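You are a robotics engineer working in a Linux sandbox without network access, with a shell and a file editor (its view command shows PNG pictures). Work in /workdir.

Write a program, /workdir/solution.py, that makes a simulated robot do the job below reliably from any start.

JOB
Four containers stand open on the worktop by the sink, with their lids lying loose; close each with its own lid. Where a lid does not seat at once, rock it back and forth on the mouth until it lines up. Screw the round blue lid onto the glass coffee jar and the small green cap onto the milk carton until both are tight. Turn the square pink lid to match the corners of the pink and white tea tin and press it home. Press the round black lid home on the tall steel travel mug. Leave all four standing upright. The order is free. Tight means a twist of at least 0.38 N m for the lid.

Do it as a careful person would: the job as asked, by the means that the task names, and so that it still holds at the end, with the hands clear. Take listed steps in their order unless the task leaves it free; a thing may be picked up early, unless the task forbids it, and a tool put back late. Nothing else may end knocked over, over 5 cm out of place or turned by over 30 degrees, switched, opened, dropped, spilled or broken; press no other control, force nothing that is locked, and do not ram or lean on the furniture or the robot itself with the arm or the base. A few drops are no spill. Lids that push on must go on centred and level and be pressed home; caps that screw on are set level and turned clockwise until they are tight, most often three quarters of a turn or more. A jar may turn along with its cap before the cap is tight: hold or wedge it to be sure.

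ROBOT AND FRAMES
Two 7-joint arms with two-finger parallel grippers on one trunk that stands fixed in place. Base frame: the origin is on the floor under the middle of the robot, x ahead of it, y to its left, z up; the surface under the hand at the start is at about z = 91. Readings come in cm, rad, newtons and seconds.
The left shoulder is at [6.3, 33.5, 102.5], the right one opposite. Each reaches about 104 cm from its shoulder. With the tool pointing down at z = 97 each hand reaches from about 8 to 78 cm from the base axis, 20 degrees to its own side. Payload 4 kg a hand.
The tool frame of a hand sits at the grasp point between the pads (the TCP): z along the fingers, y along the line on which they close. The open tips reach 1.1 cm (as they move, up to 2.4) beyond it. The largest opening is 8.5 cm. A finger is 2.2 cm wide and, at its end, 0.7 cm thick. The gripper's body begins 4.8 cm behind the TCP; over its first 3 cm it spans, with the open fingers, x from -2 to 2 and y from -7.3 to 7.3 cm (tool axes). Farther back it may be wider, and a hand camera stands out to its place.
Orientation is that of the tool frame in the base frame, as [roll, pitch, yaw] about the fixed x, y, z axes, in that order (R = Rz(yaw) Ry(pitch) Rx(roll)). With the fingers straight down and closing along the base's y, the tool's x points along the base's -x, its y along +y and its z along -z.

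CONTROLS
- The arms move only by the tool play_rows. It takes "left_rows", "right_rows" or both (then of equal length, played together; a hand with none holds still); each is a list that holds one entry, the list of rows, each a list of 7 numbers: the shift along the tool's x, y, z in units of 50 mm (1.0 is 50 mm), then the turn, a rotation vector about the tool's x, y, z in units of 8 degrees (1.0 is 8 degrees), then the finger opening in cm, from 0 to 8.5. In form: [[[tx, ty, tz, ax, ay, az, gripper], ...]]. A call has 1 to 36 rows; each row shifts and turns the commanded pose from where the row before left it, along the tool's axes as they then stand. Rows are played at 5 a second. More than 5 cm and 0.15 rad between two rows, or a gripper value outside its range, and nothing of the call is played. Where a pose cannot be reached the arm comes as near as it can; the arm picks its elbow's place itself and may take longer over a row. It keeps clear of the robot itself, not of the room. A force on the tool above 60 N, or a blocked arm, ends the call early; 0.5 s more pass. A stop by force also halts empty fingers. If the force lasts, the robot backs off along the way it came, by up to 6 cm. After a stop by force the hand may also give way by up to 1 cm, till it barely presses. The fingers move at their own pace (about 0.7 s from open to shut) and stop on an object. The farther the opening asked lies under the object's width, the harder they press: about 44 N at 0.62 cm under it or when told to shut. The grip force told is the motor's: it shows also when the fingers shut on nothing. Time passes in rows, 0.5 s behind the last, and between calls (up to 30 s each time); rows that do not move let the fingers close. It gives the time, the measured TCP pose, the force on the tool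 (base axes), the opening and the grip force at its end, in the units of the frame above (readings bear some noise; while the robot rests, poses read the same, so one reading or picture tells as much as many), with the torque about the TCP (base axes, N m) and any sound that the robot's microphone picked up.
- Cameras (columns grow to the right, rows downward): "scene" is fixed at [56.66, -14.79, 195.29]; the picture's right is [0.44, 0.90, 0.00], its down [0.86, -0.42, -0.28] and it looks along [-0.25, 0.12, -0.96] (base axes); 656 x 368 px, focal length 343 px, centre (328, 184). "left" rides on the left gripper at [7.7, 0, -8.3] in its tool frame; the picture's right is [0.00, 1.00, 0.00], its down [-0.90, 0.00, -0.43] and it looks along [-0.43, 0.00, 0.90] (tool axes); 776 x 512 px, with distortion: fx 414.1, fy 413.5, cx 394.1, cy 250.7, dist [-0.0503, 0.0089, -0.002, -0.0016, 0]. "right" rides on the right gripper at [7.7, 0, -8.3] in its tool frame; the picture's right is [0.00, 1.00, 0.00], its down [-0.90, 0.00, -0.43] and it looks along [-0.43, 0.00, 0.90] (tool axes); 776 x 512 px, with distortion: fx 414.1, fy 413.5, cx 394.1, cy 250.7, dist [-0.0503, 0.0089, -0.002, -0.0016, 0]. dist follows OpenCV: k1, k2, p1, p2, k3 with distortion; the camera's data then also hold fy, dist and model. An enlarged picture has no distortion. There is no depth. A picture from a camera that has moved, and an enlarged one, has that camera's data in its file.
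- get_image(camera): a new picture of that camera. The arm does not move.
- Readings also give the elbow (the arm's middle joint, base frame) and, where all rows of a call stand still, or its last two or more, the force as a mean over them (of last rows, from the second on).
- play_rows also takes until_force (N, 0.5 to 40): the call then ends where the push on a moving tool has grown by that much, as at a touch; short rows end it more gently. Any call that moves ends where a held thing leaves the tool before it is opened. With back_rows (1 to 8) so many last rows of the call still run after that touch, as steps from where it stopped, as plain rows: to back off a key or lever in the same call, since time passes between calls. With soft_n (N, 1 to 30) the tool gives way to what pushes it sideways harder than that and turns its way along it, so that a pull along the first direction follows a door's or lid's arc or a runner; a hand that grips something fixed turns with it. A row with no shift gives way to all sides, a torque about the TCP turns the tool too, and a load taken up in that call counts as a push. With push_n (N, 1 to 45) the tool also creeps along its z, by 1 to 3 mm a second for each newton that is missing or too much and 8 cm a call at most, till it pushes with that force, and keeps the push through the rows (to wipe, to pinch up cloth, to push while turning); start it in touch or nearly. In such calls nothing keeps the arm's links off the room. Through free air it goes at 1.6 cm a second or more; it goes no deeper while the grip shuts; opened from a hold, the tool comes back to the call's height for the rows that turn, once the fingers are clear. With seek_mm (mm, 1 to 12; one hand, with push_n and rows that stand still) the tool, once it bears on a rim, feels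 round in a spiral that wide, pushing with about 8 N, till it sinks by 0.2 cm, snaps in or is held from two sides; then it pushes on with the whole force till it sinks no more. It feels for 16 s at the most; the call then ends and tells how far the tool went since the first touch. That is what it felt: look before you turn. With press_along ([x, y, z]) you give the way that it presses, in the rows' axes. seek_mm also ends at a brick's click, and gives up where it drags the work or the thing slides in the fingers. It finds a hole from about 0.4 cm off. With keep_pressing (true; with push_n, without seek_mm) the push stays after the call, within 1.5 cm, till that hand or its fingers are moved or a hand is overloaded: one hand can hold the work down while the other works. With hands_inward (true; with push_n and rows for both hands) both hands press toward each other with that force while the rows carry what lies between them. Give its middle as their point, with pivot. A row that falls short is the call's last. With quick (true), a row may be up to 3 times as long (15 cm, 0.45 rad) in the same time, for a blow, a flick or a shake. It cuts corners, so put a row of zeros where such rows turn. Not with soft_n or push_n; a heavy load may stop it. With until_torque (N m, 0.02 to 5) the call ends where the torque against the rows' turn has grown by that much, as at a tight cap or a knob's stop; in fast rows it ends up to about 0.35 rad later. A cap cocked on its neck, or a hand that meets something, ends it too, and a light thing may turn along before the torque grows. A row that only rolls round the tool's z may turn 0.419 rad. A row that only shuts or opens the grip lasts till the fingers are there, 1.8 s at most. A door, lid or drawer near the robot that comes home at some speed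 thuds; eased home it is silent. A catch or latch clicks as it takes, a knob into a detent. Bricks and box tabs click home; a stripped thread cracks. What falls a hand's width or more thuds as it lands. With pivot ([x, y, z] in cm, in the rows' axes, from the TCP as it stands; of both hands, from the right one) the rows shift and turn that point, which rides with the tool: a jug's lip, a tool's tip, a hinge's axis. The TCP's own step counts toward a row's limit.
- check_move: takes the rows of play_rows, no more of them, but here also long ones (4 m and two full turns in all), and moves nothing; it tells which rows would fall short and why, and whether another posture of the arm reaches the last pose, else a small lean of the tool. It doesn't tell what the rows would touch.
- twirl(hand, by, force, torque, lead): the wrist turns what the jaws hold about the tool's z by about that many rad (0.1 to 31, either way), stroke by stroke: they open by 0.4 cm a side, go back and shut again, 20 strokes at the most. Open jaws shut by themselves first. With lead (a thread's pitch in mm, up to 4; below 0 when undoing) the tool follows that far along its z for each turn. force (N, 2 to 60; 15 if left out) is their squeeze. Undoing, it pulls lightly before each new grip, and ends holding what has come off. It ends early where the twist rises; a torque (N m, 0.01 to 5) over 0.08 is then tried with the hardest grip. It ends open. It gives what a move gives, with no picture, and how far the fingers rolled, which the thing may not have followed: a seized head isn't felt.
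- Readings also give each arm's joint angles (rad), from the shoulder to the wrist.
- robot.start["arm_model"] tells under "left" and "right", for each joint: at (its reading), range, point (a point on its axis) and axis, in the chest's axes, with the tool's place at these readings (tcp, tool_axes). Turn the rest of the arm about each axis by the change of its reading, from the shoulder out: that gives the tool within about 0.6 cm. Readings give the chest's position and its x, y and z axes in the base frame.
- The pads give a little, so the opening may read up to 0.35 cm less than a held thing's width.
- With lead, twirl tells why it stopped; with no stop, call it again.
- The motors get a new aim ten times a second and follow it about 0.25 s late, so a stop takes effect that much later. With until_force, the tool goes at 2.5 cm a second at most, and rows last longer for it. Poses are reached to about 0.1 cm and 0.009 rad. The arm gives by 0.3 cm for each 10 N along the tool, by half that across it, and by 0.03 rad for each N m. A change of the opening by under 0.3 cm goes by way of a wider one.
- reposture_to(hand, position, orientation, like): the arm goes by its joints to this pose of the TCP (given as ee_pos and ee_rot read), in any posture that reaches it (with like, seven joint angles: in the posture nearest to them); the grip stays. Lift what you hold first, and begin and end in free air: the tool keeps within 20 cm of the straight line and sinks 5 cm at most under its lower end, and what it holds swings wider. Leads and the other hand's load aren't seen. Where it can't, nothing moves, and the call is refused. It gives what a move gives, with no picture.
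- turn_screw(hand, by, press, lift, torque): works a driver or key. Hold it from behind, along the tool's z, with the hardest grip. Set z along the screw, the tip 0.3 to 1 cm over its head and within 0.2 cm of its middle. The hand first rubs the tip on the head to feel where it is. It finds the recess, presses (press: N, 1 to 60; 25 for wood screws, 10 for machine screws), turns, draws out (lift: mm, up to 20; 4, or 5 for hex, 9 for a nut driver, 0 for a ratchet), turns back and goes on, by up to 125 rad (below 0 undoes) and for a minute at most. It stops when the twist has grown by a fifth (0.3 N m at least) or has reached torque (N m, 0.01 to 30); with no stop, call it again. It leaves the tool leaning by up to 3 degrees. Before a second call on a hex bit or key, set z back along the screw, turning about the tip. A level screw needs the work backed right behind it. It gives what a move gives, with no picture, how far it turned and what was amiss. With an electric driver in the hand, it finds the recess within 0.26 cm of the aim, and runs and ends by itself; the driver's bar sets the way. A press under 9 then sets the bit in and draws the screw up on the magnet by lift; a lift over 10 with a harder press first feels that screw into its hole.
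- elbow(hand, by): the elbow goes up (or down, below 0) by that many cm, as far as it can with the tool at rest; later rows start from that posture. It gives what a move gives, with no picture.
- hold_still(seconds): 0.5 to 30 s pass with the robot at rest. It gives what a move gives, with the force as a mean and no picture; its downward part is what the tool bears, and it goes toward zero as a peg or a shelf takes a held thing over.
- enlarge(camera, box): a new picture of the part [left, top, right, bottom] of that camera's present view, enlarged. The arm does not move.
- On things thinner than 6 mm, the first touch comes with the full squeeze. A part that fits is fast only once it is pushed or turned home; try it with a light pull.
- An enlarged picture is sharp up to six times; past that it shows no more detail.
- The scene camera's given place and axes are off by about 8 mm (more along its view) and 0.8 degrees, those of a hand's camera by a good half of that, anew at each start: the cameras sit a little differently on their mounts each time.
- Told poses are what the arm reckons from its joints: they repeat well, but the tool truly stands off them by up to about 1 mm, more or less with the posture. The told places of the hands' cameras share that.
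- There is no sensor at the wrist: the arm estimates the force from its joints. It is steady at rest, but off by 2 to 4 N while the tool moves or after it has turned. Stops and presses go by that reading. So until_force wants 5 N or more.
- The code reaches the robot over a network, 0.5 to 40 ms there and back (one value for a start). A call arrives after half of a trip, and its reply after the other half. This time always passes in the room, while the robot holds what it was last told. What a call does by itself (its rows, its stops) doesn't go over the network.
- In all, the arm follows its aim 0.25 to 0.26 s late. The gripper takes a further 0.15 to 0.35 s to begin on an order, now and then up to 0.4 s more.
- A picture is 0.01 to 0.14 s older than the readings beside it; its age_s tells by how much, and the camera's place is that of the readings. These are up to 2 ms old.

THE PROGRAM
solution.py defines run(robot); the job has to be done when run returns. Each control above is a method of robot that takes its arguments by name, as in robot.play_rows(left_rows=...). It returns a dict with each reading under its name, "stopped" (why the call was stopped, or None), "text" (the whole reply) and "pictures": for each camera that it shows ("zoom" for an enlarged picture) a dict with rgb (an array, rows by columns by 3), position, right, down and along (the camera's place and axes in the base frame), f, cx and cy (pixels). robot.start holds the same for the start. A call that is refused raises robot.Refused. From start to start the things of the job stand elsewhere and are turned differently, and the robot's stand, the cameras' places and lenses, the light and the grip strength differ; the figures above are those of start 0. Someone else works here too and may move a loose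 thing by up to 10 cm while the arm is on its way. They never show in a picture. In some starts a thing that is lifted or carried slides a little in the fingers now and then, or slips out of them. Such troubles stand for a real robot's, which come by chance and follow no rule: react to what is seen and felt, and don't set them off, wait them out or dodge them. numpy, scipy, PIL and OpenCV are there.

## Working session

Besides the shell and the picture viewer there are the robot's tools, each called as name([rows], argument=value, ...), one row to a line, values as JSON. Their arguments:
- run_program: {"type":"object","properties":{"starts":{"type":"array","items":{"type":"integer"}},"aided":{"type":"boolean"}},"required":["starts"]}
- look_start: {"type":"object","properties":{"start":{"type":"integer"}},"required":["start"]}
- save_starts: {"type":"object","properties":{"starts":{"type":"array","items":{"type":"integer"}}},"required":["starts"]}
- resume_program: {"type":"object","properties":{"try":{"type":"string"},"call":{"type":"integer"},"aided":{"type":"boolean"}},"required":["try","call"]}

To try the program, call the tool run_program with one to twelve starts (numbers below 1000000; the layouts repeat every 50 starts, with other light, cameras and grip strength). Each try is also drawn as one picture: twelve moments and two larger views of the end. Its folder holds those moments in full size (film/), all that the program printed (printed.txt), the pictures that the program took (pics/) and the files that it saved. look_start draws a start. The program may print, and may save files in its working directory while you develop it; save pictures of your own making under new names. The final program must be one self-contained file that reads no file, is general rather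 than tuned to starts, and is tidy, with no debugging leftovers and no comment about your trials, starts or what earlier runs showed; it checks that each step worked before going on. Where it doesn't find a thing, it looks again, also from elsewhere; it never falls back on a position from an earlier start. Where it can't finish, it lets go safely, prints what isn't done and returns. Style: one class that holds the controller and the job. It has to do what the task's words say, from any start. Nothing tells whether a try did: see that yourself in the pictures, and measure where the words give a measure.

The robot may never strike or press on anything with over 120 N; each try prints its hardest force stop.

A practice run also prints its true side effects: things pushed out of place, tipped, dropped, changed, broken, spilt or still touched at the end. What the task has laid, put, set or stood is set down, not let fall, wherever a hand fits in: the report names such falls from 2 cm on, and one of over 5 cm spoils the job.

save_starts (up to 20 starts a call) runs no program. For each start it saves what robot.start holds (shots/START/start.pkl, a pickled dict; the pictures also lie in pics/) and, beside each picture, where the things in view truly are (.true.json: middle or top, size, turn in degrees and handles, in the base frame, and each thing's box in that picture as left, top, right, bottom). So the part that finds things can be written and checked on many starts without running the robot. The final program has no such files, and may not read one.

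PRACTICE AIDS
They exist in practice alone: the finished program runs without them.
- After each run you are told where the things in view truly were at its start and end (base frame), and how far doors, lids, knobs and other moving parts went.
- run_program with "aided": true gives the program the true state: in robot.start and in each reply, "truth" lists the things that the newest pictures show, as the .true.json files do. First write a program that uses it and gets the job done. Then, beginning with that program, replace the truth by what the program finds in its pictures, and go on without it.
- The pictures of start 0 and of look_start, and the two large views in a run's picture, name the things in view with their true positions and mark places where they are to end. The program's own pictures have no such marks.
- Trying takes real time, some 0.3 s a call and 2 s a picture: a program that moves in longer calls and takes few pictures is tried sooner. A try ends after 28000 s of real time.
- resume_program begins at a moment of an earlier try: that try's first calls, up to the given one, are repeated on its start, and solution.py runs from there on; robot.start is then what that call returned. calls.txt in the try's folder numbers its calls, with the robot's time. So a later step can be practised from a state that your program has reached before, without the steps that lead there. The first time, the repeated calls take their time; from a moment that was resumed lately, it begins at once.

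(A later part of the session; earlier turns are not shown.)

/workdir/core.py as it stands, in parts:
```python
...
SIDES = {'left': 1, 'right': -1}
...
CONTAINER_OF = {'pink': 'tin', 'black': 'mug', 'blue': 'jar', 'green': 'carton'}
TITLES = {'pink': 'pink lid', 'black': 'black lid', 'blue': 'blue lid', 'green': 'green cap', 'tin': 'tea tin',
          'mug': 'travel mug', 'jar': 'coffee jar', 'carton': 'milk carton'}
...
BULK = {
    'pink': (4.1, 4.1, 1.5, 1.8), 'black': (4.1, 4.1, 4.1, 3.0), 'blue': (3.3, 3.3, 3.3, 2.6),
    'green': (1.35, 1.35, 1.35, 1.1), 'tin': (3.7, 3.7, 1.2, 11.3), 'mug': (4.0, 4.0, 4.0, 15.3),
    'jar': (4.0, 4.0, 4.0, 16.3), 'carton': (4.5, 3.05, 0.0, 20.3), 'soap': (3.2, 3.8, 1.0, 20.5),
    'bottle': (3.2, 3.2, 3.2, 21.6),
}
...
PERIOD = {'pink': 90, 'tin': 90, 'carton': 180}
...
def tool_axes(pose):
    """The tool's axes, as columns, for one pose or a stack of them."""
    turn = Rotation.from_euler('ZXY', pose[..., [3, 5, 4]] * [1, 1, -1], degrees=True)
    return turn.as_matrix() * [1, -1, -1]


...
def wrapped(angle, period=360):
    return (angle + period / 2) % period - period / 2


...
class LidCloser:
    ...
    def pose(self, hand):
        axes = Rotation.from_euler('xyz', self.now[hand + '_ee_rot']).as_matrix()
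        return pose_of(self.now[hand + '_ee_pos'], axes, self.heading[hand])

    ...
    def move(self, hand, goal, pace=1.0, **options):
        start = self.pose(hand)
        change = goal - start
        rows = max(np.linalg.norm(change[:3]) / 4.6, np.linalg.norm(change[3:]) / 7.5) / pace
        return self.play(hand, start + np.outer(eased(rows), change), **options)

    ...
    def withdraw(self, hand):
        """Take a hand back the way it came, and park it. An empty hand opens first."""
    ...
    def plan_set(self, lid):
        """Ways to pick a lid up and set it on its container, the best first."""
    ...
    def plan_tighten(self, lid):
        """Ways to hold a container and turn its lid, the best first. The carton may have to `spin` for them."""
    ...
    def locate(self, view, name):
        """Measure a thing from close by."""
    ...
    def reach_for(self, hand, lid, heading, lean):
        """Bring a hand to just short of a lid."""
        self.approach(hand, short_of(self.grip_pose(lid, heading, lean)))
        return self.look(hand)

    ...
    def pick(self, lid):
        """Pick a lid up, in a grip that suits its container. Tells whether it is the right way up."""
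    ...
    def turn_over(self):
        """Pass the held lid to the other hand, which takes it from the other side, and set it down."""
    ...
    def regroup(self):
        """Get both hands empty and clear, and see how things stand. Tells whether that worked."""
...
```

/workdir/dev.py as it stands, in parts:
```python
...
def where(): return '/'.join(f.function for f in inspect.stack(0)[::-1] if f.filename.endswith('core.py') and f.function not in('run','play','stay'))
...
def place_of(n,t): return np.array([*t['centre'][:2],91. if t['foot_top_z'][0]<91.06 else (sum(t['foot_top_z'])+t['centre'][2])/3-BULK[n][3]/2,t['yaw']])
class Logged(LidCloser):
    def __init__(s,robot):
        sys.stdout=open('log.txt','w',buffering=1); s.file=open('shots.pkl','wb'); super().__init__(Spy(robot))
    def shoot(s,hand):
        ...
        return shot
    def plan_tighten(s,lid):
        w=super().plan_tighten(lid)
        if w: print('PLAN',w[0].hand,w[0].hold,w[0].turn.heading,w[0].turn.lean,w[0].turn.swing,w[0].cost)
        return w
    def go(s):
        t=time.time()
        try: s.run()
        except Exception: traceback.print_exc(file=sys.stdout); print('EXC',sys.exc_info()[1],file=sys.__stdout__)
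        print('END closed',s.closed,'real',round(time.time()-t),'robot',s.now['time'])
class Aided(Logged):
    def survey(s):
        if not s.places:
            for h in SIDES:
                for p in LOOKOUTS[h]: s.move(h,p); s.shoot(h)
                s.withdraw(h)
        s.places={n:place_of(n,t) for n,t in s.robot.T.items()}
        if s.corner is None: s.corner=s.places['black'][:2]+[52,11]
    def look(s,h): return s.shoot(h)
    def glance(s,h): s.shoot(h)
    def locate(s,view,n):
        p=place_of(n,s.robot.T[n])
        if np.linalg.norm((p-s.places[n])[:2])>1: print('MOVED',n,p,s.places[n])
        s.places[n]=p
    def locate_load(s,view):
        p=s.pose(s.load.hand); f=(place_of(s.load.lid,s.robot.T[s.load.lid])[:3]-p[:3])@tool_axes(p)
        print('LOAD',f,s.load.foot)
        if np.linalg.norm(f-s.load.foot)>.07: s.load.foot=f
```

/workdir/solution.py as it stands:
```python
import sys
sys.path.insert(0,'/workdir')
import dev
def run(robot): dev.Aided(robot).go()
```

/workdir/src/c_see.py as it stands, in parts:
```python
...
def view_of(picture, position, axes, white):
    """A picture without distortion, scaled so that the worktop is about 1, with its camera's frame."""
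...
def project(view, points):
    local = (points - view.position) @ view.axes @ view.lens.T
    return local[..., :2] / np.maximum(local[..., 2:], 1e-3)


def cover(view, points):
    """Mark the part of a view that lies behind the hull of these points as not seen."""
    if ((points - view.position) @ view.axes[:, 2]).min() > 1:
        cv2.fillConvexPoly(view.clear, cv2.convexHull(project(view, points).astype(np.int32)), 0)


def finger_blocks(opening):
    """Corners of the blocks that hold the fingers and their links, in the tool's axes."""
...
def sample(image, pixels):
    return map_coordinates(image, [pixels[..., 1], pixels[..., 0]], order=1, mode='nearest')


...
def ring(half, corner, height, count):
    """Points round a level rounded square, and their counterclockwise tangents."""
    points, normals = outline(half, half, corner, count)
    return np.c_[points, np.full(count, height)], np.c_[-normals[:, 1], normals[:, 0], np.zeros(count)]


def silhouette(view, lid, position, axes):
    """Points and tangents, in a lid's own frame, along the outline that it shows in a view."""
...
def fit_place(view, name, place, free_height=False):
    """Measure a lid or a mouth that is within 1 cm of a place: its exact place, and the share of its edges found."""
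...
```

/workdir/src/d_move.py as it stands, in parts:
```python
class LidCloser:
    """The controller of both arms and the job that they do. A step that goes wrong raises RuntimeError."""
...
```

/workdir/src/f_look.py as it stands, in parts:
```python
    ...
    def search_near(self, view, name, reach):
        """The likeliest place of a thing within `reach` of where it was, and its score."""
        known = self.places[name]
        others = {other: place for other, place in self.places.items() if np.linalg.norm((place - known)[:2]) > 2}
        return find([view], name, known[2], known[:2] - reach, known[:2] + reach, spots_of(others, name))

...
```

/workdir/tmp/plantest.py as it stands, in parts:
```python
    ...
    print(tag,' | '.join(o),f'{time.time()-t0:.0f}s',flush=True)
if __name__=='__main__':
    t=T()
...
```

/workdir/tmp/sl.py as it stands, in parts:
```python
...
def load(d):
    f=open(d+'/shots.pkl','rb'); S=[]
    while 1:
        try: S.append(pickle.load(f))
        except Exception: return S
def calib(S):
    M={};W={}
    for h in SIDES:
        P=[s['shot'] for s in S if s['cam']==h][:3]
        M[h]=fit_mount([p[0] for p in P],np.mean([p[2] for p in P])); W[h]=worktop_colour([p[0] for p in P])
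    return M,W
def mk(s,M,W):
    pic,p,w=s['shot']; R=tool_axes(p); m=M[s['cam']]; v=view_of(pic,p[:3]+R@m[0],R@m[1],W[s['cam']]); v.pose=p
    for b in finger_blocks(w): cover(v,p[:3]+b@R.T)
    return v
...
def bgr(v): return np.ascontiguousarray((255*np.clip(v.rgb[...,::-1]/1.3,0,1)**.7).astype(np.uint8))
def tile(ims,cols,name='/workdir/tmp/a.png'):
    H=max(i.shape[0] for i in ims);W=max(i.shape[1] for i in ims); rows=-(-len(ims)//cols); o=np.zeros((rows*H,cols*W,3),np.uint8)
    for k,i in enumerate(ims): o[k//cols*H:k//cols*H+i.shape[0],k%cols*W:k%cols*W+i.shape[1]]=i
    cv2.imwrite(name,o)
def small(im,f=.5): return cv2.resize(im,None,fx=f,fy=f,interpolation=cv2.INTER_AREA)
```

```bash
cd /workdir && python - <<'E'
s=open('dev.py').read()
s=s[:s.index("    def plan_tighten(s,lid):")]+'''    def plan_tighten(s,lid):
        w=super().plan_tighten(lid)
        if w: print('PLAN',w[0].hand,w[0].hold,w[0].turn.heading,w[0].turn.lean,w[0].turn.swing,'spin',w[0].spin,round(w[0].cost,1))
        return w
    def note(s,n,place):
        super().note(n,place)
        if n in s.robot.T:
            e=place-place_of(n,s.robot.T[n]); e[3]=wrapped(e[3],PERIOD.get(n,1e-6)); w=where().split('/')[-1]
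            if w!='search' or abs(e[:3]).max()>0.7: print('NOTE',w,n,place,'err',e)
    def measure_load(s,view):
        super().measure_load(view)
        p=s.pose(s.load.hand); f=(place_of(s.load.lid,s.robot.T[s.load.lid])[:3]-p[:3])@tool_axes(p)
        if 'survey' not in where(): print('LOAD',s.load.lid,s.load.foot,'err',s.load.foot-f)
    def depth(s):
        d=super().depth(); print('DEPTH',s.load.lid,round(d,2)); return d
    def twist(s,h,c):
        t=super().twist(h,c); print('TWIST',round(t,2),{k:round(v) for k,v in s.turned.items()}); return t
    def go(s):
        t=time.time()
        try: s.run()
        except Exception: traceback.print_exc(file=sys.stdout); print('EXC',sys.exc_info()[1],file=sys.__stdout__)
        T=s.robot.T
        print('END closed',s.closed,'real',round(time.time()-t),'robot',s.now['time'],{n:T[n]['foot_top_z'][0] for n in CONTAINER_OF if n in T})
import core
_fp=core.fit_place; _fh=core.fit_held
def fp(v,n,p,*a):
    r=_fp(v,n,p,*a); print('FIT',n,round(r[1],2)); return r
def fh(v,n,*a):
    r=_fh(v,n,*a); print('HELD',n,r[0],round(r[2],2)); return r
def verbose(): core.fit_place=fp; core.fit_held=fh
class Flip(Logged):
    def run(s):
        for hand, side in SIDES.items():
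            s.move(hand, np.array([32, 36 * side, 122, 0.55 * s.heading[hand], 0, 0])); s.withdraw(hand)
        s.regroup()
        for lid in ('blue','green','black','pink'):
            try:
                s.pick(lid); s.turn_over()
                for k in range(2):
                    s.variety=3*k; w=s.plan_set(lid)[0]; s.variety=0
                    s.locate(s.reach_for(w.hand,lid,w.heading,w.lean),lid); s.withdraw(w.hand)
            except RuntimeError as e: print('Trouble',lid,e); s.regroup()
        s.regroup()
'''
s=s.replace("        sys.stdout=open('log.txt'","        verbose(); sys.stdout=open('log.txt'")
s=s.replace("l[:110]","l[:170]")
open('dev.py','w').write(s)
E
cat > use.sh <<'E'
#!/bin/bash
cd /workdir; printf "import sys\nsys.path.insert(0,'/workdir')\nimport dev\ndef run(robot): dev.$1(robot).go()\n" > solution.py
E
chmod +x use.sh; ./use.sh Logged; python -c "import dev"
```

```text
(no output)
```

run_program(starts=[0,67,53,56], aided=true)

```text
start 0: the program ran to its end; ended at 749 s after 415 calls; force stops 0; side effects: none; picture: runs/016_start0/film.png
truly, at the start (base frame, cm): coffee jar middle [38.0, 4.4, 99.1], turned 65.0 degrees; tea tin middle [58.0, -27.3, 96.6], turned -4.0 degrees; long life milk carton middle [50.8, -14.5, 101.1], turned 93.0 degrees; travel mug middle [53.8, 5.3, 98.6], turned 71.0 degrees; lid middle [30.0, -28.0, 91.9], turned 90.0 degrees; lid middle [28.0, -14.0, 92.3], turned 90.0 degrees; lid middle [28.0, 16.0, 92.5], turned 90.0 degrees; lid middle [28.0, 0.0, 91.5], turned 90.0 degrees; washing-up liquid pump middle [66.7, -29.2, 109.4], slid to -0.0 (shut 0.0, open 1.3); lid middle [72.0, -9.2, 112.0], turned 90.0 degrees
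truly, at the end (base frame, cm): coffee jar middle [38.0, 4.3, 99.1], turned 64.0 degrees; tea tin middle [58.0, -27.3, 96.6], turned -3.0 degrees; long life milk carton middle [51.1, -14.5, 101.1], turned 87.0 degrees; travel mug middle [53.8, 5.3, 98.6], turned 72.0 degrees; lid middle [58.0, -27.3, 101.7], turned -3.0 degrees; lid middle [51.1, -14.5, 111.1], turned 138.0 degrees
truly, parts that move: washing-up liquid pump slides from 0 (shut) to 13 (open) mm: -0 at the start, -0 to -0 on the way, -0 at the end; tap spout turns from 0 (shut) to 60 (open) degrees: 0 at the start, 0 to 0 on the way, 0 at the end

start 67: the program ran to its end; ended at 1065 s after 599 calls; force stops 0; side effects: none; picture: runs/016_start67/film.png
truly, at the start (base frame, cm): coffee jar middle [43.5, -10.2, 99.1], turned 115.0 degrees; tea tin middle [60.9, -21.1, 96.6], turned 135.0 degrees; long life milk carton middle [65.9, 2.6, 101.1], turned -151.0 degrees; travel mug middle [52.3, 7.4, 98.6], turned 56.0 degrees; lid middle [33.0, 21.0, 92.5], turned 90.0 degrees; lid middle [33.0, 5.0, 91.5], turned 90.0 degrees; lid middle [33.0, -9.0, 92.3], turned 90.0 degrees; lid middle [35.0, -23.0, 91.9], turned 90.0 degrees; washing-up liquid pump middle [71.7, -26.7, 109.4], slid to -0.0 (shut 0.0, open 1.3); lid middle [77.0, -6.7, 112.0], turned 90.0 degrees
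truly, at the end (base frame, cm): coffee jar middle [43.4, -10.2, 99.1], turned 114.0 degrees; tea tin middle [60.9, -21.1, 96.6], turned 135.0 degrees; long life milk carton middle [65.9, 2.6, 101.1], turned -151.0 degrees; travel mug middle [52.3, 7.4, 98.6], turned 56.0 degrees; lid middle [35.0, -23.0, 91.9], turned 90.0 degrees; tap spout middle [70.0, -61.1, 118.2], turned to 0.0 degrees (shut 0.0, open 60.0)
truly, parts that move: washing-up liquid pump slides from 0 (shut) to 13 (open) mm: -0 at the start, -0 to -0 on the way, -0 at the end; tap spout turns from 0 (shut) to 60 (open) degrees: 0 at the start, 0 to 0 on the way, 0 at the end; top left service counter drawer slides from 0 (shut) to 475 (open) mm: 0 at the start, 0 to 0 on the way, 0 at the end; second left service counter drawer slides from 0 (shut) to 475 (open) mm: 0 at the start, 0 to 0 on the way, 0 at the end

start 53: the program ran to its end; ended at 916 s after 521 calls; force stops 0; side effects: none; picture: runs/016_start53/film.png
truly, at the start (base frame, cm): coffee jar middle [58.0, -12.5, 99.1], turned 43.0 degrees; tea tin middle [66.1, -24.7, 96.6], turned -25.0 degrees; long life milk carton middle [69.3, 8.8, 101.1], turned -120.0 degrees; travel mug middle [51.5, 23.3, 98.6], turned 39.0 degrees; lid middle [38.0, -9.0, 92.3], turned 90.0 degrees; lid middle [40.0, -23.0, 91.9], turned 90.0 degrees; lid middle [38.0, 21.0, 92.5], turned 90.0 degrees; lid middle [38.0, 5.0, 91.5], turned 90.0 degrees
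truly, at the end (base frame, cm): coffee jar middle [57.9, -12.5, 99.1], turned 43.0 degrees; tea tin middle [66.1, -24.7, 96.6], turned -25.0 degrees; long life milk carton middle [69.2, 9.2, 101.1], turned -120.0 degrees; travel mug middle [51.5, 23.3, 98.6], turned 40.0 degrees; lid middle [51.5, 23.3, 107.0], turned 105.0 degrees; lid middle [40.0, -23.0, 91.9], turned 90.0 degrees
truly, parts that move: tap spout turns from 0 (shut) to 60 (open) degrees: 0 at the start, 0 to 0 on the way, 0 at the end; washing-up liquid pump slides from 0 (shut) to 13 (open) mm: -0 at the start, -0 to -0 on the way, -0 at the end; top left service counter drawer slides from 0 (shut) to 475 (open) mm: 0 at the start, 0 to 0 on the way, 0 at the end; second left service counter drawer slides from 0 (shut) to 475 (open) mm: 0 at the start, 0 to 0 on the way, 0 at the end

start 56: the program ran to its end; ended at 750 s after 413 calls; force stops 0; side effects: none; picture: runs/016_start56/film.png
truly, at the start (base frame, cm): coffee jar middle [62.3, -22.3, 99.1], turned -135.0 degrees; tea tin middle [62.1, -34.3, 96.6], turned 112.0 degrees; long life milk carton middle [47.1, 1.3, 101.1], turned 150.0 degrees; travel mug middle [61.3, 8.6, 98.6], turned -151.0 degrees; lid middle [33.0, -14.0, 92.3], turned 90.0 degrees; lid middle [35.0, -28.0, 91.9], turned 90.0 degrees; lid middle [33.0, 16.0, 92.5], turned 90.0 degrees; lid middle [33.0, 0.0, 91.5], turned 90.0 degrees; washing-up liquid pump middle [71.7, -32.5, 109.4], slid to -0.0 (shut 0.0, open 1.3)
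truly, at the end (base frame, cm): coffee jar middle [62.2, -22.3, 99.1], turned -138.0 degrees; tea tin middle [62.1, -34.4, 96.6], turned 112.0 degrees; long life milk carton middle [47.2, 1.3, 101.1], turned 149.0 degrees; travel mug middle [61.3, 8.6, 98.6], turned -151.0 degrees; lid middle [62.1, -34.4, 101.7], turned 22.0 degrees
truly, parts that move: washing-up liquid pump slides from 0 (shut) to 13 (open) mm: -0 at the start, -0 to -0 on the way, -0 at the end; tap spout turns from 0 (shut) to 60 (open) degrees: 0 at the start, 0 to 0 on the way, 0 at the end; top left service counter drawer slides from 0 (shut) to 475 (open) mm: 0 at the start, 0 to 0 on the way, 0 at the end; second left service counter drawer slides from 0 (shut) to 475 (open) mm: 0 at the start, 0 to 0 on the way, 0 at the end; tap lever turns from 0 (shut) to 40 (open) degrees: -0 at the start, -0 to -0 on the way, -0 at the end
```

```bash
cd /workdir; cat > sm.sh <<'E'
#!/bin/bash
# summary of runs
for d in /workdir/runs/$1*; do echo "== $(basename $d)"; grep -h "^Trouble\|^While\|^Not done\|^END\|Error\|^PLAN" $d/log.txt | cut -c1-230;  grep -h "heard\|leant\|out of reach" $d/log.txt | grep -v "heard: snap'" | sed 's/ [lr] \[.* w [0-9.]*//' | cut -c1-260 | head -${2:-6}; grep -h "^TWIST" $d/log.txt | awk 'NR%2{a=$2;next}{printf "%.2f(%d) ",a-$2,$NF}'; echo; done
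E
chmod +x sm.sh; ./sm.sh 016
```

```text
== 016_start0
PLAN left [-100.    0.   80.   10.] 112.5 28.0 75.0 spin 0 4.1
PLAN right [ 0.  0. 62. 16.] -37.5 40.0 75.0 spin 0 4.8
Trouble with the green cap: stopped in row 12 (left hand): the held thing left the tool; the commanded pose is now the measured one.
PLAN right [ 0.  0. 75. 16.] -22.5 28.0 75.0 spin 0 4.9
END closed {'black', 'green', 'pink', 'blue'} real 1674 robot 748.8 {'pink': 100.8, 'black': 105.5, 'blue': 105.1, 'green': 110.5}
-0.07(75) 0.02(150) 0.01(225) 0.77(267) -0.02(125) 0.13(200) 0.50(277) 0.20(352) 0.50(365) 0.69(385) 
== 016_start53
Trouble with the pink lid: the tea tin has been moved.
Trouble with the pink lid: the tea tin has been moved.
Trouble with the pink lid: the tea tin has been moved.
PLAN left [-20.   0.  87.   7.] 22.5 15.0 75.0 spin 0 4.1
PLAN right [ 0.   0.  88.   7.5] 7.5 28.0 75.0 spin 45 6.1
PLAN right [ 0.   0.  88.   7.5] 7.5 28.0 75.0 spin 0 3.7
Trouble with the pink lid: the tea tin has been moved.
Trouble with the pink lid: the tea tin has been moved.
Trouble with the pink lid: the tea tin has been moved.
Not done: the tea tin is not closed with the pink lid.
END closed {'black', 'blue', 'green'} real 1776 robot 916.1 {'pink': 91.0, 'black': 105.5, 'blue': 105.1, 'green': 110.5}
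-0.04(75) 0.10(150) -0.03(225) 0.69(271) 0.83(333) 
== 016_start56
PLAN left [-30.   0.  87.   7.] 7.5 15.0 75.0 spin 0 4.0
PLAN left [-180.     0.    75.     7.5] 90.0 15.0 120.0 spin 60 5.5
PLAN left [-180.    0.   88.   10.] 90.0 15.0 120.0 spin 0 3.0
END closed {'green', 'black', 'pink', 'blue'} real 1509 robot 749.6 {'pink': 100.8, 'black': 105.5, 'blue': 105.0, 'green': 110.5}
0.06(75) -0.04(150) 0.12(225) 0.60(266) 1.17(278) 0.72(445) 
== 016_start67
Trouble with the pink lid: the tea tin has been moved.
Trouble with the pink lid: the tea tin has been moved.
Trouble with the pink lid: the tea tin has been moved.
PLAN right [90.  0. 80. 10.] -52.5 15.0 75.0 spin 0 4.4
Trouble with the green cap: it does not seat.
Trouble with the green cap: it slipped out of the fingers.
PLAN left [ 0.  0. 88. 13.] 67.5 40.0 75.0 spin 120 7.9
Trouble with the green cap: the green cap is not where it was.
Trouble with the pink lid: the tea tin has been moved.
Trouble with the pink lid: the tea tin has been moved.
Trouble with the pink lid: the tea tin has been moved.
PLAN left [ 0.   0.  88.   7.5] 67.5 40.0 75.0 spin 120 6.8
Trouble with the green cap: the green cap is not where it was.
PLAN left [ 0.  0. 88. 10.] 67.5 52.0 75.0 spin 120 7.4
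Trouble with the green cap: the green cap is not where it was.
PLAN left [ 0.  0. 88. 13.] 50.0 40.0 40.0 spin 120 7.7
Trouble with the green cap: the green cap is not where it was.
Not done: the tea tin is not closed with the pink lid.
Not done: the milk carton is not closed with the green cap.
Not done: the milk carton is not turned back to how it stood.
END closed {'blue', 'black'} real 2121 robot 1064.9 {'pink': 91.0, 'black': 105.5, 'blue': 105.1, 'green': 91.0}
362 646.2 close/put/approach/move  green[40.5, 10.3, 91.5]y79t0z91.0 ['heard: thud', 'stopped in row 9 (right hand): the held thing left the tool; ']
414 739.4 close/put/fingers  carton[65.9, 2.6, 101.1]y-151t0z91.0 green[62.9, 6.2, 91.5]y-32t180z91.0 ['heard: thud']
0.03(74) 0.06(150) 0.02(225) 0.73(273) 
```

```bash
cd /workdir
cat > tmp/gl.py <<'E'
import sys; sys.path.insert(0,'/workdir/tmp')
from sl import *
ims=[]
for d in sorted(sum([glob.glob('runs/'+a+'*') for a in sys.argv[1].split(',')],[])):
    S=load(d); M,W=calib(S)
    for s in S:
        if 'glance' not in s['tag']: continue
        v=mk(s,M,W); L=s['load']; pic,p,w=s['shot']; A=tool_axes(p); P=s['places']
        if L:
            m=M[s['cam']]; u=view_of(pic,m[0],m[1],W[s['cam']]); cover(v,p[:3]+(L['foot']+1.03*silhouette(u,L['lid'],L['foot'],L['axes'])[0]@L['axes'].T)@A.T)
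        seated=[l for l in CONTAINER_OF if l in P and P[l][2]>95]; hidden={l if l=='green' else CONTAINER_OF[l] for l in seated}
        for n in TITLES:
            if n in P and n not in hidden:
                q,sc=LidCloser.search_near(SimpleNamespace(places=P),v,n,11)
                if sc>.45 and np.linalg.norm((q-P[n])[:2])>1.5:
                    f,sh=fit_place(v,n,q); top=P[n][:3]+[0,0,BULK[n][3]]; vis=sample(v.clear,project(v,top+ring(BULK[n][1],BULK[n][1],0,24)[0])).mean()
                    print(d[-3:],s['n'],n,q,P[n],'score %.2f share %.2f'%(sc,sh),'oldvis %.2f old %.2f'%(vis,LidCloser.search_near(SimpleNamespace(places=P),v,n,.7)[1]))
                    if sh>.55 and sc>.6:
                        im=bgr(v); cv2.circle(im,tuple(project(v,q[:3]+[0,0,BULK[n][3]]).astype(int)),8,(0,0,255),2); ims.append(small(im))
if ims: tile(ims[::max(1,len(ims)//4)][:6],3)
E
python tmp/gl.py 016
```

```text
rt0 31 tin [ 55.25 -27.5   91.    72.  ] [ 57.75 -27.75  91.     0.  ] score 0.49 share 0.50 oldvis 0.32 old 0.43
rt0 87 jar [36.  6. 91.  0.] [38.    4.25 91.    0.  ] score 0.53 share 0.36 oldvis 0.50 old 0.44
t53 31 tin [ 64.25 -24.25  91.    66.  ] [ 66.  -24.5  91.   66. ] score 0.70 share 0.71 oldvis 0.46 old 0.56
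t53 57 tin [ 64.25 -24.25  91.    60.  ] [ 66.  -24.5  91.   66. ] score 0.66 share 0.69 oldvis 0.42 old 0.51
t53 83 tin [ 64.25 -24.25  91.    60.  ] [ 66.  -24.5  91.   66. ] score 0.68 share 0.73 oldvis 0.42 old 0.54
t53 289 tin [ 66.   -14.25  91.    66.  ] [ 66.  -24.5  91.   66. ] score 0.65 share 0.39 oldvis 0.00 old -0.00
t53 446 tin [ 64.25 -24.25  91.    66.  ] [ 66.  -24.5  91.   66. ] score 0.70 share 0.73 oldvis 0.42 old 0.54
t53 472 tin [ 64.25 -24.25  91.    66.  ] [ 66.  -24.5  91.   66. ] score 0.65 share 0.69 oldvis 0.42 old 0.50
t53 498 tin [ 64.25 -24.5   91.    60.  ] [ 66.  -24.5  91.   66. ] score 0.70 share 0.73 oldvis 0.46 old 0.56
t56 31 tin [ 55.75 -23.5   91.    78.  ] [ 62.  -34.5  91.   24. ] score 0.47 share 0.20 oldvis 0.29 old 0.30
t56 102 green [ 42.25 -10.5   91.     0.  ] [33.  0. 91.  0.] score 0.67 share 0.33 oldvis 1.00 old 0.56
t67 31 tin [ 59. -21.  91.  48.] [ 60.75 -21.    91.    42.  ] score 0.68 share 0.79 oldvis 0.42 old 0.58
t67 57 tin [ 59. -21.  91.  48.] [ 60.75 -21.    91.    48.  ] score 0.72 share 0.71 oldvis 0.46 old 0.59
t67 83 tin [ 59. -21.  91.  48.] [ 60.75 -21.    91.    48.  ] score 0.70 share 0.60 oldvis 0.46 old 0.58
t67 389 tin [ 68.25 -11.25  91.     6.  ] [ 60.75 -21.    91.    42.  ] score 0.64 share 0.45 oldvis 0.17 old 0.22
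t67 389 carton [62.75 -2.25 91.   84.  ] [66.    2.75 91.   30.  ] score 0.52 share 0.13 oldvis 0.08 old 0.44
t67 446 tin [ 59. -21.  91.  48.] [ 60.75 -21.    91.    42.  ] score 0.71 share 0.65 oldvis 0.42 old 0.58
t67 472 tin [ 59. -21.  91.  48.] [ 60.75 -21.    91.    48.  ] score 0.73 share 0.62 oldvis 0.46 old 0.62
t67 498 tin [ 59.   -21.25  91.    42.  ] [ 60.75 -21.    91.    42.  ] score 0.69 share 0.63 oldvis 0.46 old 0.64
```

View /workdir/tmp/a.png

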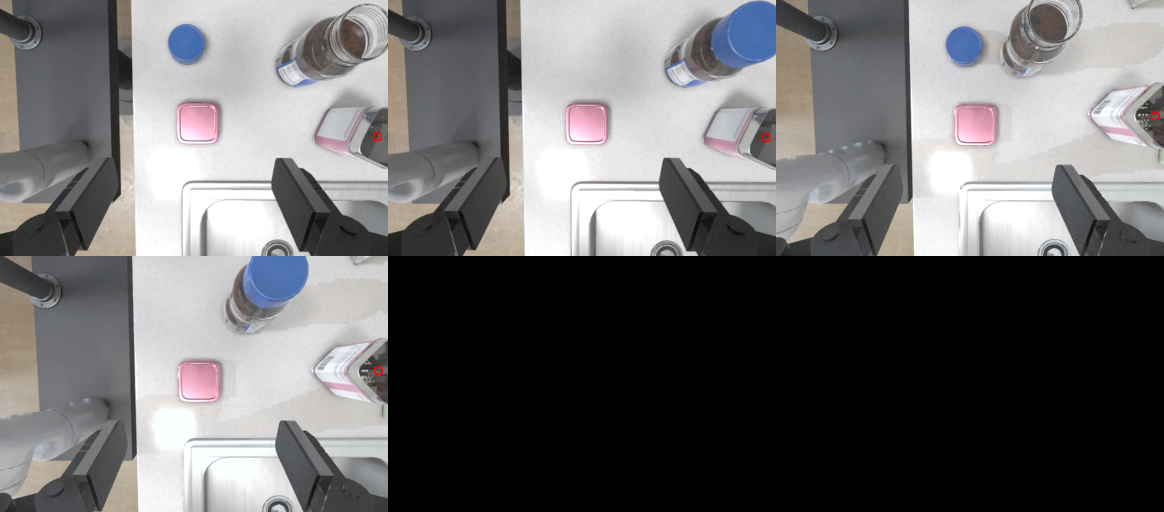

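```bash
cd /workdir && awk '/LOAD green|HELD green/{f=1} f' runs/016_start67/log.txt | grep -v "shoot\|survey\|JOINTS\|withdraw\|settle r\|settle l" | sed -n 1,95p | sed 's/close\///; s/feel_to\/move//; s/  */ /g; s/\[ /[/g; s/, /,/g; s/ T \[[^]]*\]//' | cut -c1-170
```

```text
HELD green [-1.73 0.04 3.67] 0.62
LOAD green [-1.73 0. 3.67] err [-0.73 0.02 1.04]
290 515.5 put/approach/ l [55.78 2.8 118.52 0.06 31.8 -0.17] F [0.7,-0.4,1.7] w 2.73 green[56.3,2.8,116.3]y-180t0z115.7 
HELD green [-2.02 0.03 4.15] 0.61
LOAD green [-2.02 0. 4.15] err [-1. 0.02 1.51]
FIT carton 0.92
NOTE locate carton [65.84 2.57 91. 30. ] err [-0.06 -0.03 0. 1. ]
293 521.1 put/seat/ l [65.38 2.57 116.8 0.06 31.8 -0.17] F [-1.3,-0.3,-1.9] w 2.73 green[65.9,2.6,114.6]y-180t0z114.0 
HELD green [-2.6 0.03 5.09] 0.57
LOAD green [-2.02 0. 4.15] err [-1.03 0.03 1.52]
296 523.3 put/seat/settle/ l [65.4 2.58 116.4 -0.23 31.91 0.17] F [0.7,-0.6,0.9] w 2.73 green[65.9,2.6,114.1]y180t0z113.6 
300 527.3 put/seat/move l [65.39 2.53 115.47 0.32 31.91 -0.32] F [-1.1,0.5,-0.1] w 2.73 green[65.9,2.6,113.2]y-180t0z112.7 
301 528.8 put/seat l [65.39 2.5 114.1 0.26 32.03 -0.32] F [-0.7,0.1,1.7] w 2.73 green[65.9,2.5,111.9]y-180t0z111.3 
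DEPTH green 1.79
DEPTH green 1.79
302 530.3 put/move l [65.36 2.63 117.2 -0.24 31.28 0.08] F [-1.0,1.2,-0.9] w 2.73 green[65.8,2.6,115.0]y180t3z114.3 
303 532.2 put/move l [55.73 2.74 118.52 0.18 31.91 -0.17] F [0.6,0.7,0.0] w 2.73 green[56.2,2.8,116.3]y-180t3z115.7 
HELD green [-2.07 -0.01 4.12] 0.64
LOAD green [-2.04 0. 4.14] err [-0.93 0.06 1.5 ]
FIT carton 1.0
NOTE locate carton [65.75 2.55 91. 30. ] err [-0.15 -0.05 0. 1. ]
306 537.7 put/seat/ l [65.28 2.55 116.91 -0.28 31.8 -0.08] F [-1.1,0.0,-1.7] w 2.73 green[65.8,2.6,114.7]y180t3z114.1 
HELD green [-2.68 -0.01 5.08] 0.46
LOAD green [-2.04 0. 4.14] err [-0.93 0.06 1.53]
309 540.0 put/seat/settle/ l [65.42 2.52 116.2 0.15 31.97 -0.22] F [1.2,-0.1,1.6] w 2.73 green[65.9,2.5,114.0]y-180t2z113.4 
312 543.3 put/seat/move l [65.28 2.58 115.46 -0.28 31.86 -0.17] F [-0.9,-0.2,0.3] w 2.73 green[65.8,2.6,113.2]y180t2z112.6 
313 544.8 put/seat l [65.26 2.61 114.12 -0.22 32.09 -0.17] F [-0.9,0.8,2.8] w 2.73 green[65.8,2.6,111.9]y180t2z111.3 
DEPTH green 1.77
DEPTH green 1.77
314 546.3 put/move l [65.32 2.56 117.25 0.09 31.51 -0.32] F [0.4,1.2,-1.8] w 2.73 green[65.8,2.6,115.0]y-180t3z114.4 
315 548.2 put/move l [55.77 2.76 118.45 0.1 31.57 -0.03] F [0.4,1.2,-0.8] w 2.73 green[56.2,2.8,116.2]y-180t3z115.6 
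Trouble with the green cap: it does not seat.
HELD green [-2.26 -0.06 4.4 ] 0.54
HELD green [-2.03 -0. 4. ] 0.62
HELD green [-2.06 -0.04 4.07] 0.6
341 594.2 regroup/set_down/move l [33.75 21.65 120. -89.7 31.91 0.32] F [-3.0,1.7,-0.6] w 2.73 green[33.8,21.2,117.7]y90t3z117.1 
HELD green [-2.33 0.07 4.47] 0.46
LOAD green [-2.03 0. 4.1 ] err [-0.85 0.03 1.46]
344 605.5 regroup/set_down/move l [33.7 21.66 96.55 -90.07 31.8 -0.27] F [0.6,-0.9,0.9] w 2.73 green[33.7,21.3,94.2]y90t3z93.6 
345 608.2 regroup/set_down/move l [33.72 21.74 94.94 -90.07 31.8 -0.27] F [0.3,0.1,-0.4] w 2.73 green[33.7,21.3,92.6]y90t3z92.0 
346 609.5 regroup/set_down/release/fingers l [33.85 21.75 94.91 -90.07 31.8 -0.27] F [-0.2,-0.1,-1.0] w 4.1 green[33.7,20.8,91.5]y90t0z91.0 
350 622.2 pick/reach_for/approach/move r [33.31 16.82 119.95 90.35 42. -0.07] F [0.7,-0.5,-4.8] w 8.5 
353 632.2 pick/reach_for/approach/ r [33.78 16.76 99.48 90.12 42.11 -0.07] F [-1.6,-1.1,0.4] w 8.5 
FIT green 0.71
NOTE locate green [33.69 20.82 91. -90. ] err [-0.01 0.02 -0. -0. ]
356 634.8 pick/take/fingers r [33.79 16.76 99.52 90.12 42.11 -0.07] F [-2.1,-1.1,0.5] w 4.17 
357 637.5 pick/take/settle/ r [33.67 19.8 94.7 89.92 41.71 0.03] F [2.4,0.4,1.9] w 4.17 
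359 639.4 pick/take/settle/ r [33.69 19.77 93.74 89.92 41.71 0.03] F [-0.7,0.4,0.4] w 4.17 
360 640.9 pick/take/grip/fingers r [33.73 19.81 93.78 89.87 42. -0.03] F [-0.1,0.3,-0.3] w 2.73 green[33.7,20.8,91.6]y90t0z91.0 
361 643.8 pick/move r [33.69 19.7 120.03 89.87 42. -0.03] F [-1.2,0.2,-1.3] w 2.73 green[33.7,20.7,117.8]y90t0z117.3 
362 646.2 put/approach/move r [48.37 4.75 119.96 63.04 42.23 0.02] F [0.5,-0.7,-1.5] w 1.44 green[40.5,10.3,91.5]y79t0z91.0 ['heard: thud','stopped in row 9 (right hand):
Trouble with the green cap: it slipped out of the fingers.
387 689.4 pick/reach_for/approach/move l [40.26 14.82 120.02 -90.08 42.11 -0.02] F [-1.1,0.1,-1.0] w 8.46 
FIT tin 0.45
390 699.6 pick/reach_for/approach/ l [40.17 14.92 99.46 -89.92 42.17 -0.03] F [1.0,1.0,0.2] w 8.46 
FIT green 0.81
NOTE locate green [40.47 10.27 91. 0. ] err [-0.03 -0.03 -0. 0. ]
393 702.4 pick/take/fingers l [40.17 14.91 99.47 -89.92 42.11 -0.03] F [1.0,0.8,-0.1] w 4.1 
394 705.3 pick/take/settle/ l [40.48 11.3 94.75 -89.92 42.11 -0.03] F [-0.4,0.2,0.0] w 4.1 
395 706.4 pick/take/settle/ l [40.47 11.33 93.7 -90.24 41.83 -0.07] F [-0.3,-0.4,0.9] w 4.1 
396 707.9 pick/take/grip/fingers l [40.46 11.35 93.8 -90.24 41.83 -0.07] F [0.2,-0.6,-0.1] w 2.69 green[40.4,10.3,91.6]y79t0z91.0 
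397 710.8 pick/move l [40.44 11.29 119.96 -90.24 41.83 -0.07] F [0.3,-1.5,-2.3] w 2.69 green[40.4,10.3,117.7]y79t0z117.1 
398 716.2 put/approach/move l [55.03 -0.34 119.96 15.03 41.71 0.28] F [2.4,0.5,0.1] w 2.69 green[56.1,0.0,117.7]y-175t3z117.1 
HELD green [-1.67 0.01 3.72] 0.73
LOAD green [-1.67 0. 3.72] err [-0.62 0.01 0.91]
401 719.5 put/approach/ l [55.1 -0.07 116.55 14.95 41.71 -0.07] F [-1.1,0.7,0.9] w 2.69 green[56.2,0.2,114.3]y-175t3z113.7 
HELD green [-1.95 -0.02 4.18] 0.7
LOAD green [-1.95 0. 4.18] err [-0.92 -0.01 1.32]
FIT carton 0.79
NOTE locate carton [65.77 2.54 91. 30. ] err [-0.13 -0.06 0. 1. ]
404 725.0 put/seat/ l [64.46 2.17 116.74 14.99 42.11 -0.15] F [-1.2,-0.2,-1.2] w 2.69 green[65.6,2.5,114.5]y-175t4z113.8 
HELD green [-2.6 -0.02 5.19] 0.46
LOAD green [-1.95 0. 4.18] err [-0.93 0.01 1.31]
407 727.2 put/seat/settle/ l [64.51 2.13 116.1 14.99 41.6 -0.15] F [0.2,0.4,1.2] w 2.69 green[65.6,2.4,113.9]y-175t3z113.2 
411 731.3 put/seat/move l [64.44 2.22 115.29 15.05 42.11 -0.15] F [0.6,-0.5,1.3] w 2.69 green[65.6,2.5,113.1]y-175t4z112.4 
412 732.8 put/seat l [64.43 2.22 114.58 14.93 42.11 -0.15] F [0.1,-0.1,1.7] w 2.69 green[65.5,2.5,112.3]y-175t4z111.7 
DEPTH green 1.13
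DEPTH green 1.13
413 737.3 put/swing l [64.54 3.37 114.07 -35.04 42.57 0.15] F [-2.4,-1.3,6.4] w 2.69 carton[66.0,2.5,101.2]y-151t1z91.0 green[65.5,2.7,111.8]y135t4z111.2 
414 739.4 put/fingers l [64.53 3.42 114.07 -35.04 42.57 0.15] F [-1.2,-2.2,-0.5] w 4.1 carton[65.9,2.6,101.1]y-151t0z91.0 green[62.9,6.2,91.5]y-32t180z91.0 ['heard: thud'
PLAN left [0. 0. 88. 13.] 67.5 40.0 75.0 spin 120 7.9
418 753.2 tighten/spin_carton/reach_for/approach/move l [62.88 2.84 120.05 -7.69 27.62 0.08] F [-0.7,-1.7,-0.5] w 8.5 
NOTE spin_carton carton [65.77 2.54 91. 30. ] err [-0.13 -0.06 0. 1. ]
FIT green 0.34
FIT green 0.22
Trouble with the green cap: the green cap is not where it was.
444 796.9 pick/reach_for/approach/move r [35.03 -24.49 119.93 89.93 21.89 0.08] F [-0.9,1.0,0.0] w 8.46 
FIT tin 0.65
Trouble with the pink lid: the tea tin has been moved.
470 841.9 pick/reach_for/approach/move r [35.08 -24.5 120.01 89.98 22. -0.08] F [-1.8,-0.3,-1.2] w 8.46 
FIT tin 0.62
Trouble with the pink lid: the tea tin has been moved.
496 885.1 pick/reach_for/approach/move r [34.98 -25.39 120.04 90.33 32.03 0.32] F [-0.5,0.1,-0.4] w 8.46 
FIT tin 0.63
Trouble with the pink lid: the tea tin has been moved.
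```

```bash
cd /workdir && cat > tmp/held.py <<'E'
import sys; sys.path.insert(0,'/workdir/tmp')
from sl import *
def collect(pats):
    out=[]
    for d in sorted(sum([glob.glob('runs/'+a+'*') for a in pats.split(',')],[])):
        S=load(d); M,W=calib(S)
        for s in S:
            L=s['load']
            if not L or 'survey' in s['tag']: continue
            pic,p,w=s['shot']; A=tool_axes(p); l=L['lid']; t=s['T'][l]
            if l not in s['fresh'] or t['tilt']>20: continue
            out.append(dict(d=d[-3:],n=s['n'],tag=s['tag'],lid=l,pic=pic,m=M[s['cam']],W=W[s['cam']],w=w,p=p,axes=L['axes'],true=(place_of(l,t)[:3]-p[:3])@A,tilt=t['tilt']))
    return out
def tv(c):
    u=view_of(c['pic'],c['m'][0],c['m'][1],c['W'])
    for b in finger_blocks(c['w']): cover(u,b)
    return u
def draw(v,Ps,txt,R=1.3,S=300):
    px=project(v,Ps[0]); c=px.mean(0); r=abs(px-c).max()*R; k=S/2/r
    im=cv2.warpAffine(bgr(v),np.array([[k,0,S/2-k*c[0]],[0,k,S/2-k*c[1]]]),(S,S),flags=cv2.INTER_CUBIC)
    for P,col in zip(Ps,[(0,255,255),(0,0,255)]):
        for q in (project(v,P)[::3]-c)*k+S/2: cv2.circle(im,tuple(np.round(q*8).astype(int)),6,col,-1,cv2.LINE_AA,3)
    cv2.putText(im,txt,(2,12),0,.42,(0,0,255),1); return im
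if __name__=='__main__':
    C=collect(sys.argv[1]); pickle.dump(C,open('tmp/held.pkl','wb')); ims=[]
    for c in C[::-1]:
        if c['lid']!='green': continue
        u=tv(c); ims.append(draw(u,[c['true']+silhouette(u,'green',c['true'],c['axes'])[0]@c['axes'].T],f"{c['d']} {c['n']} L{c['p'][4]:.0f}",S=250))
    tile(ims[:20],5)
E
python tmp/held.py 014,015,016
```

```text
(no output)
```

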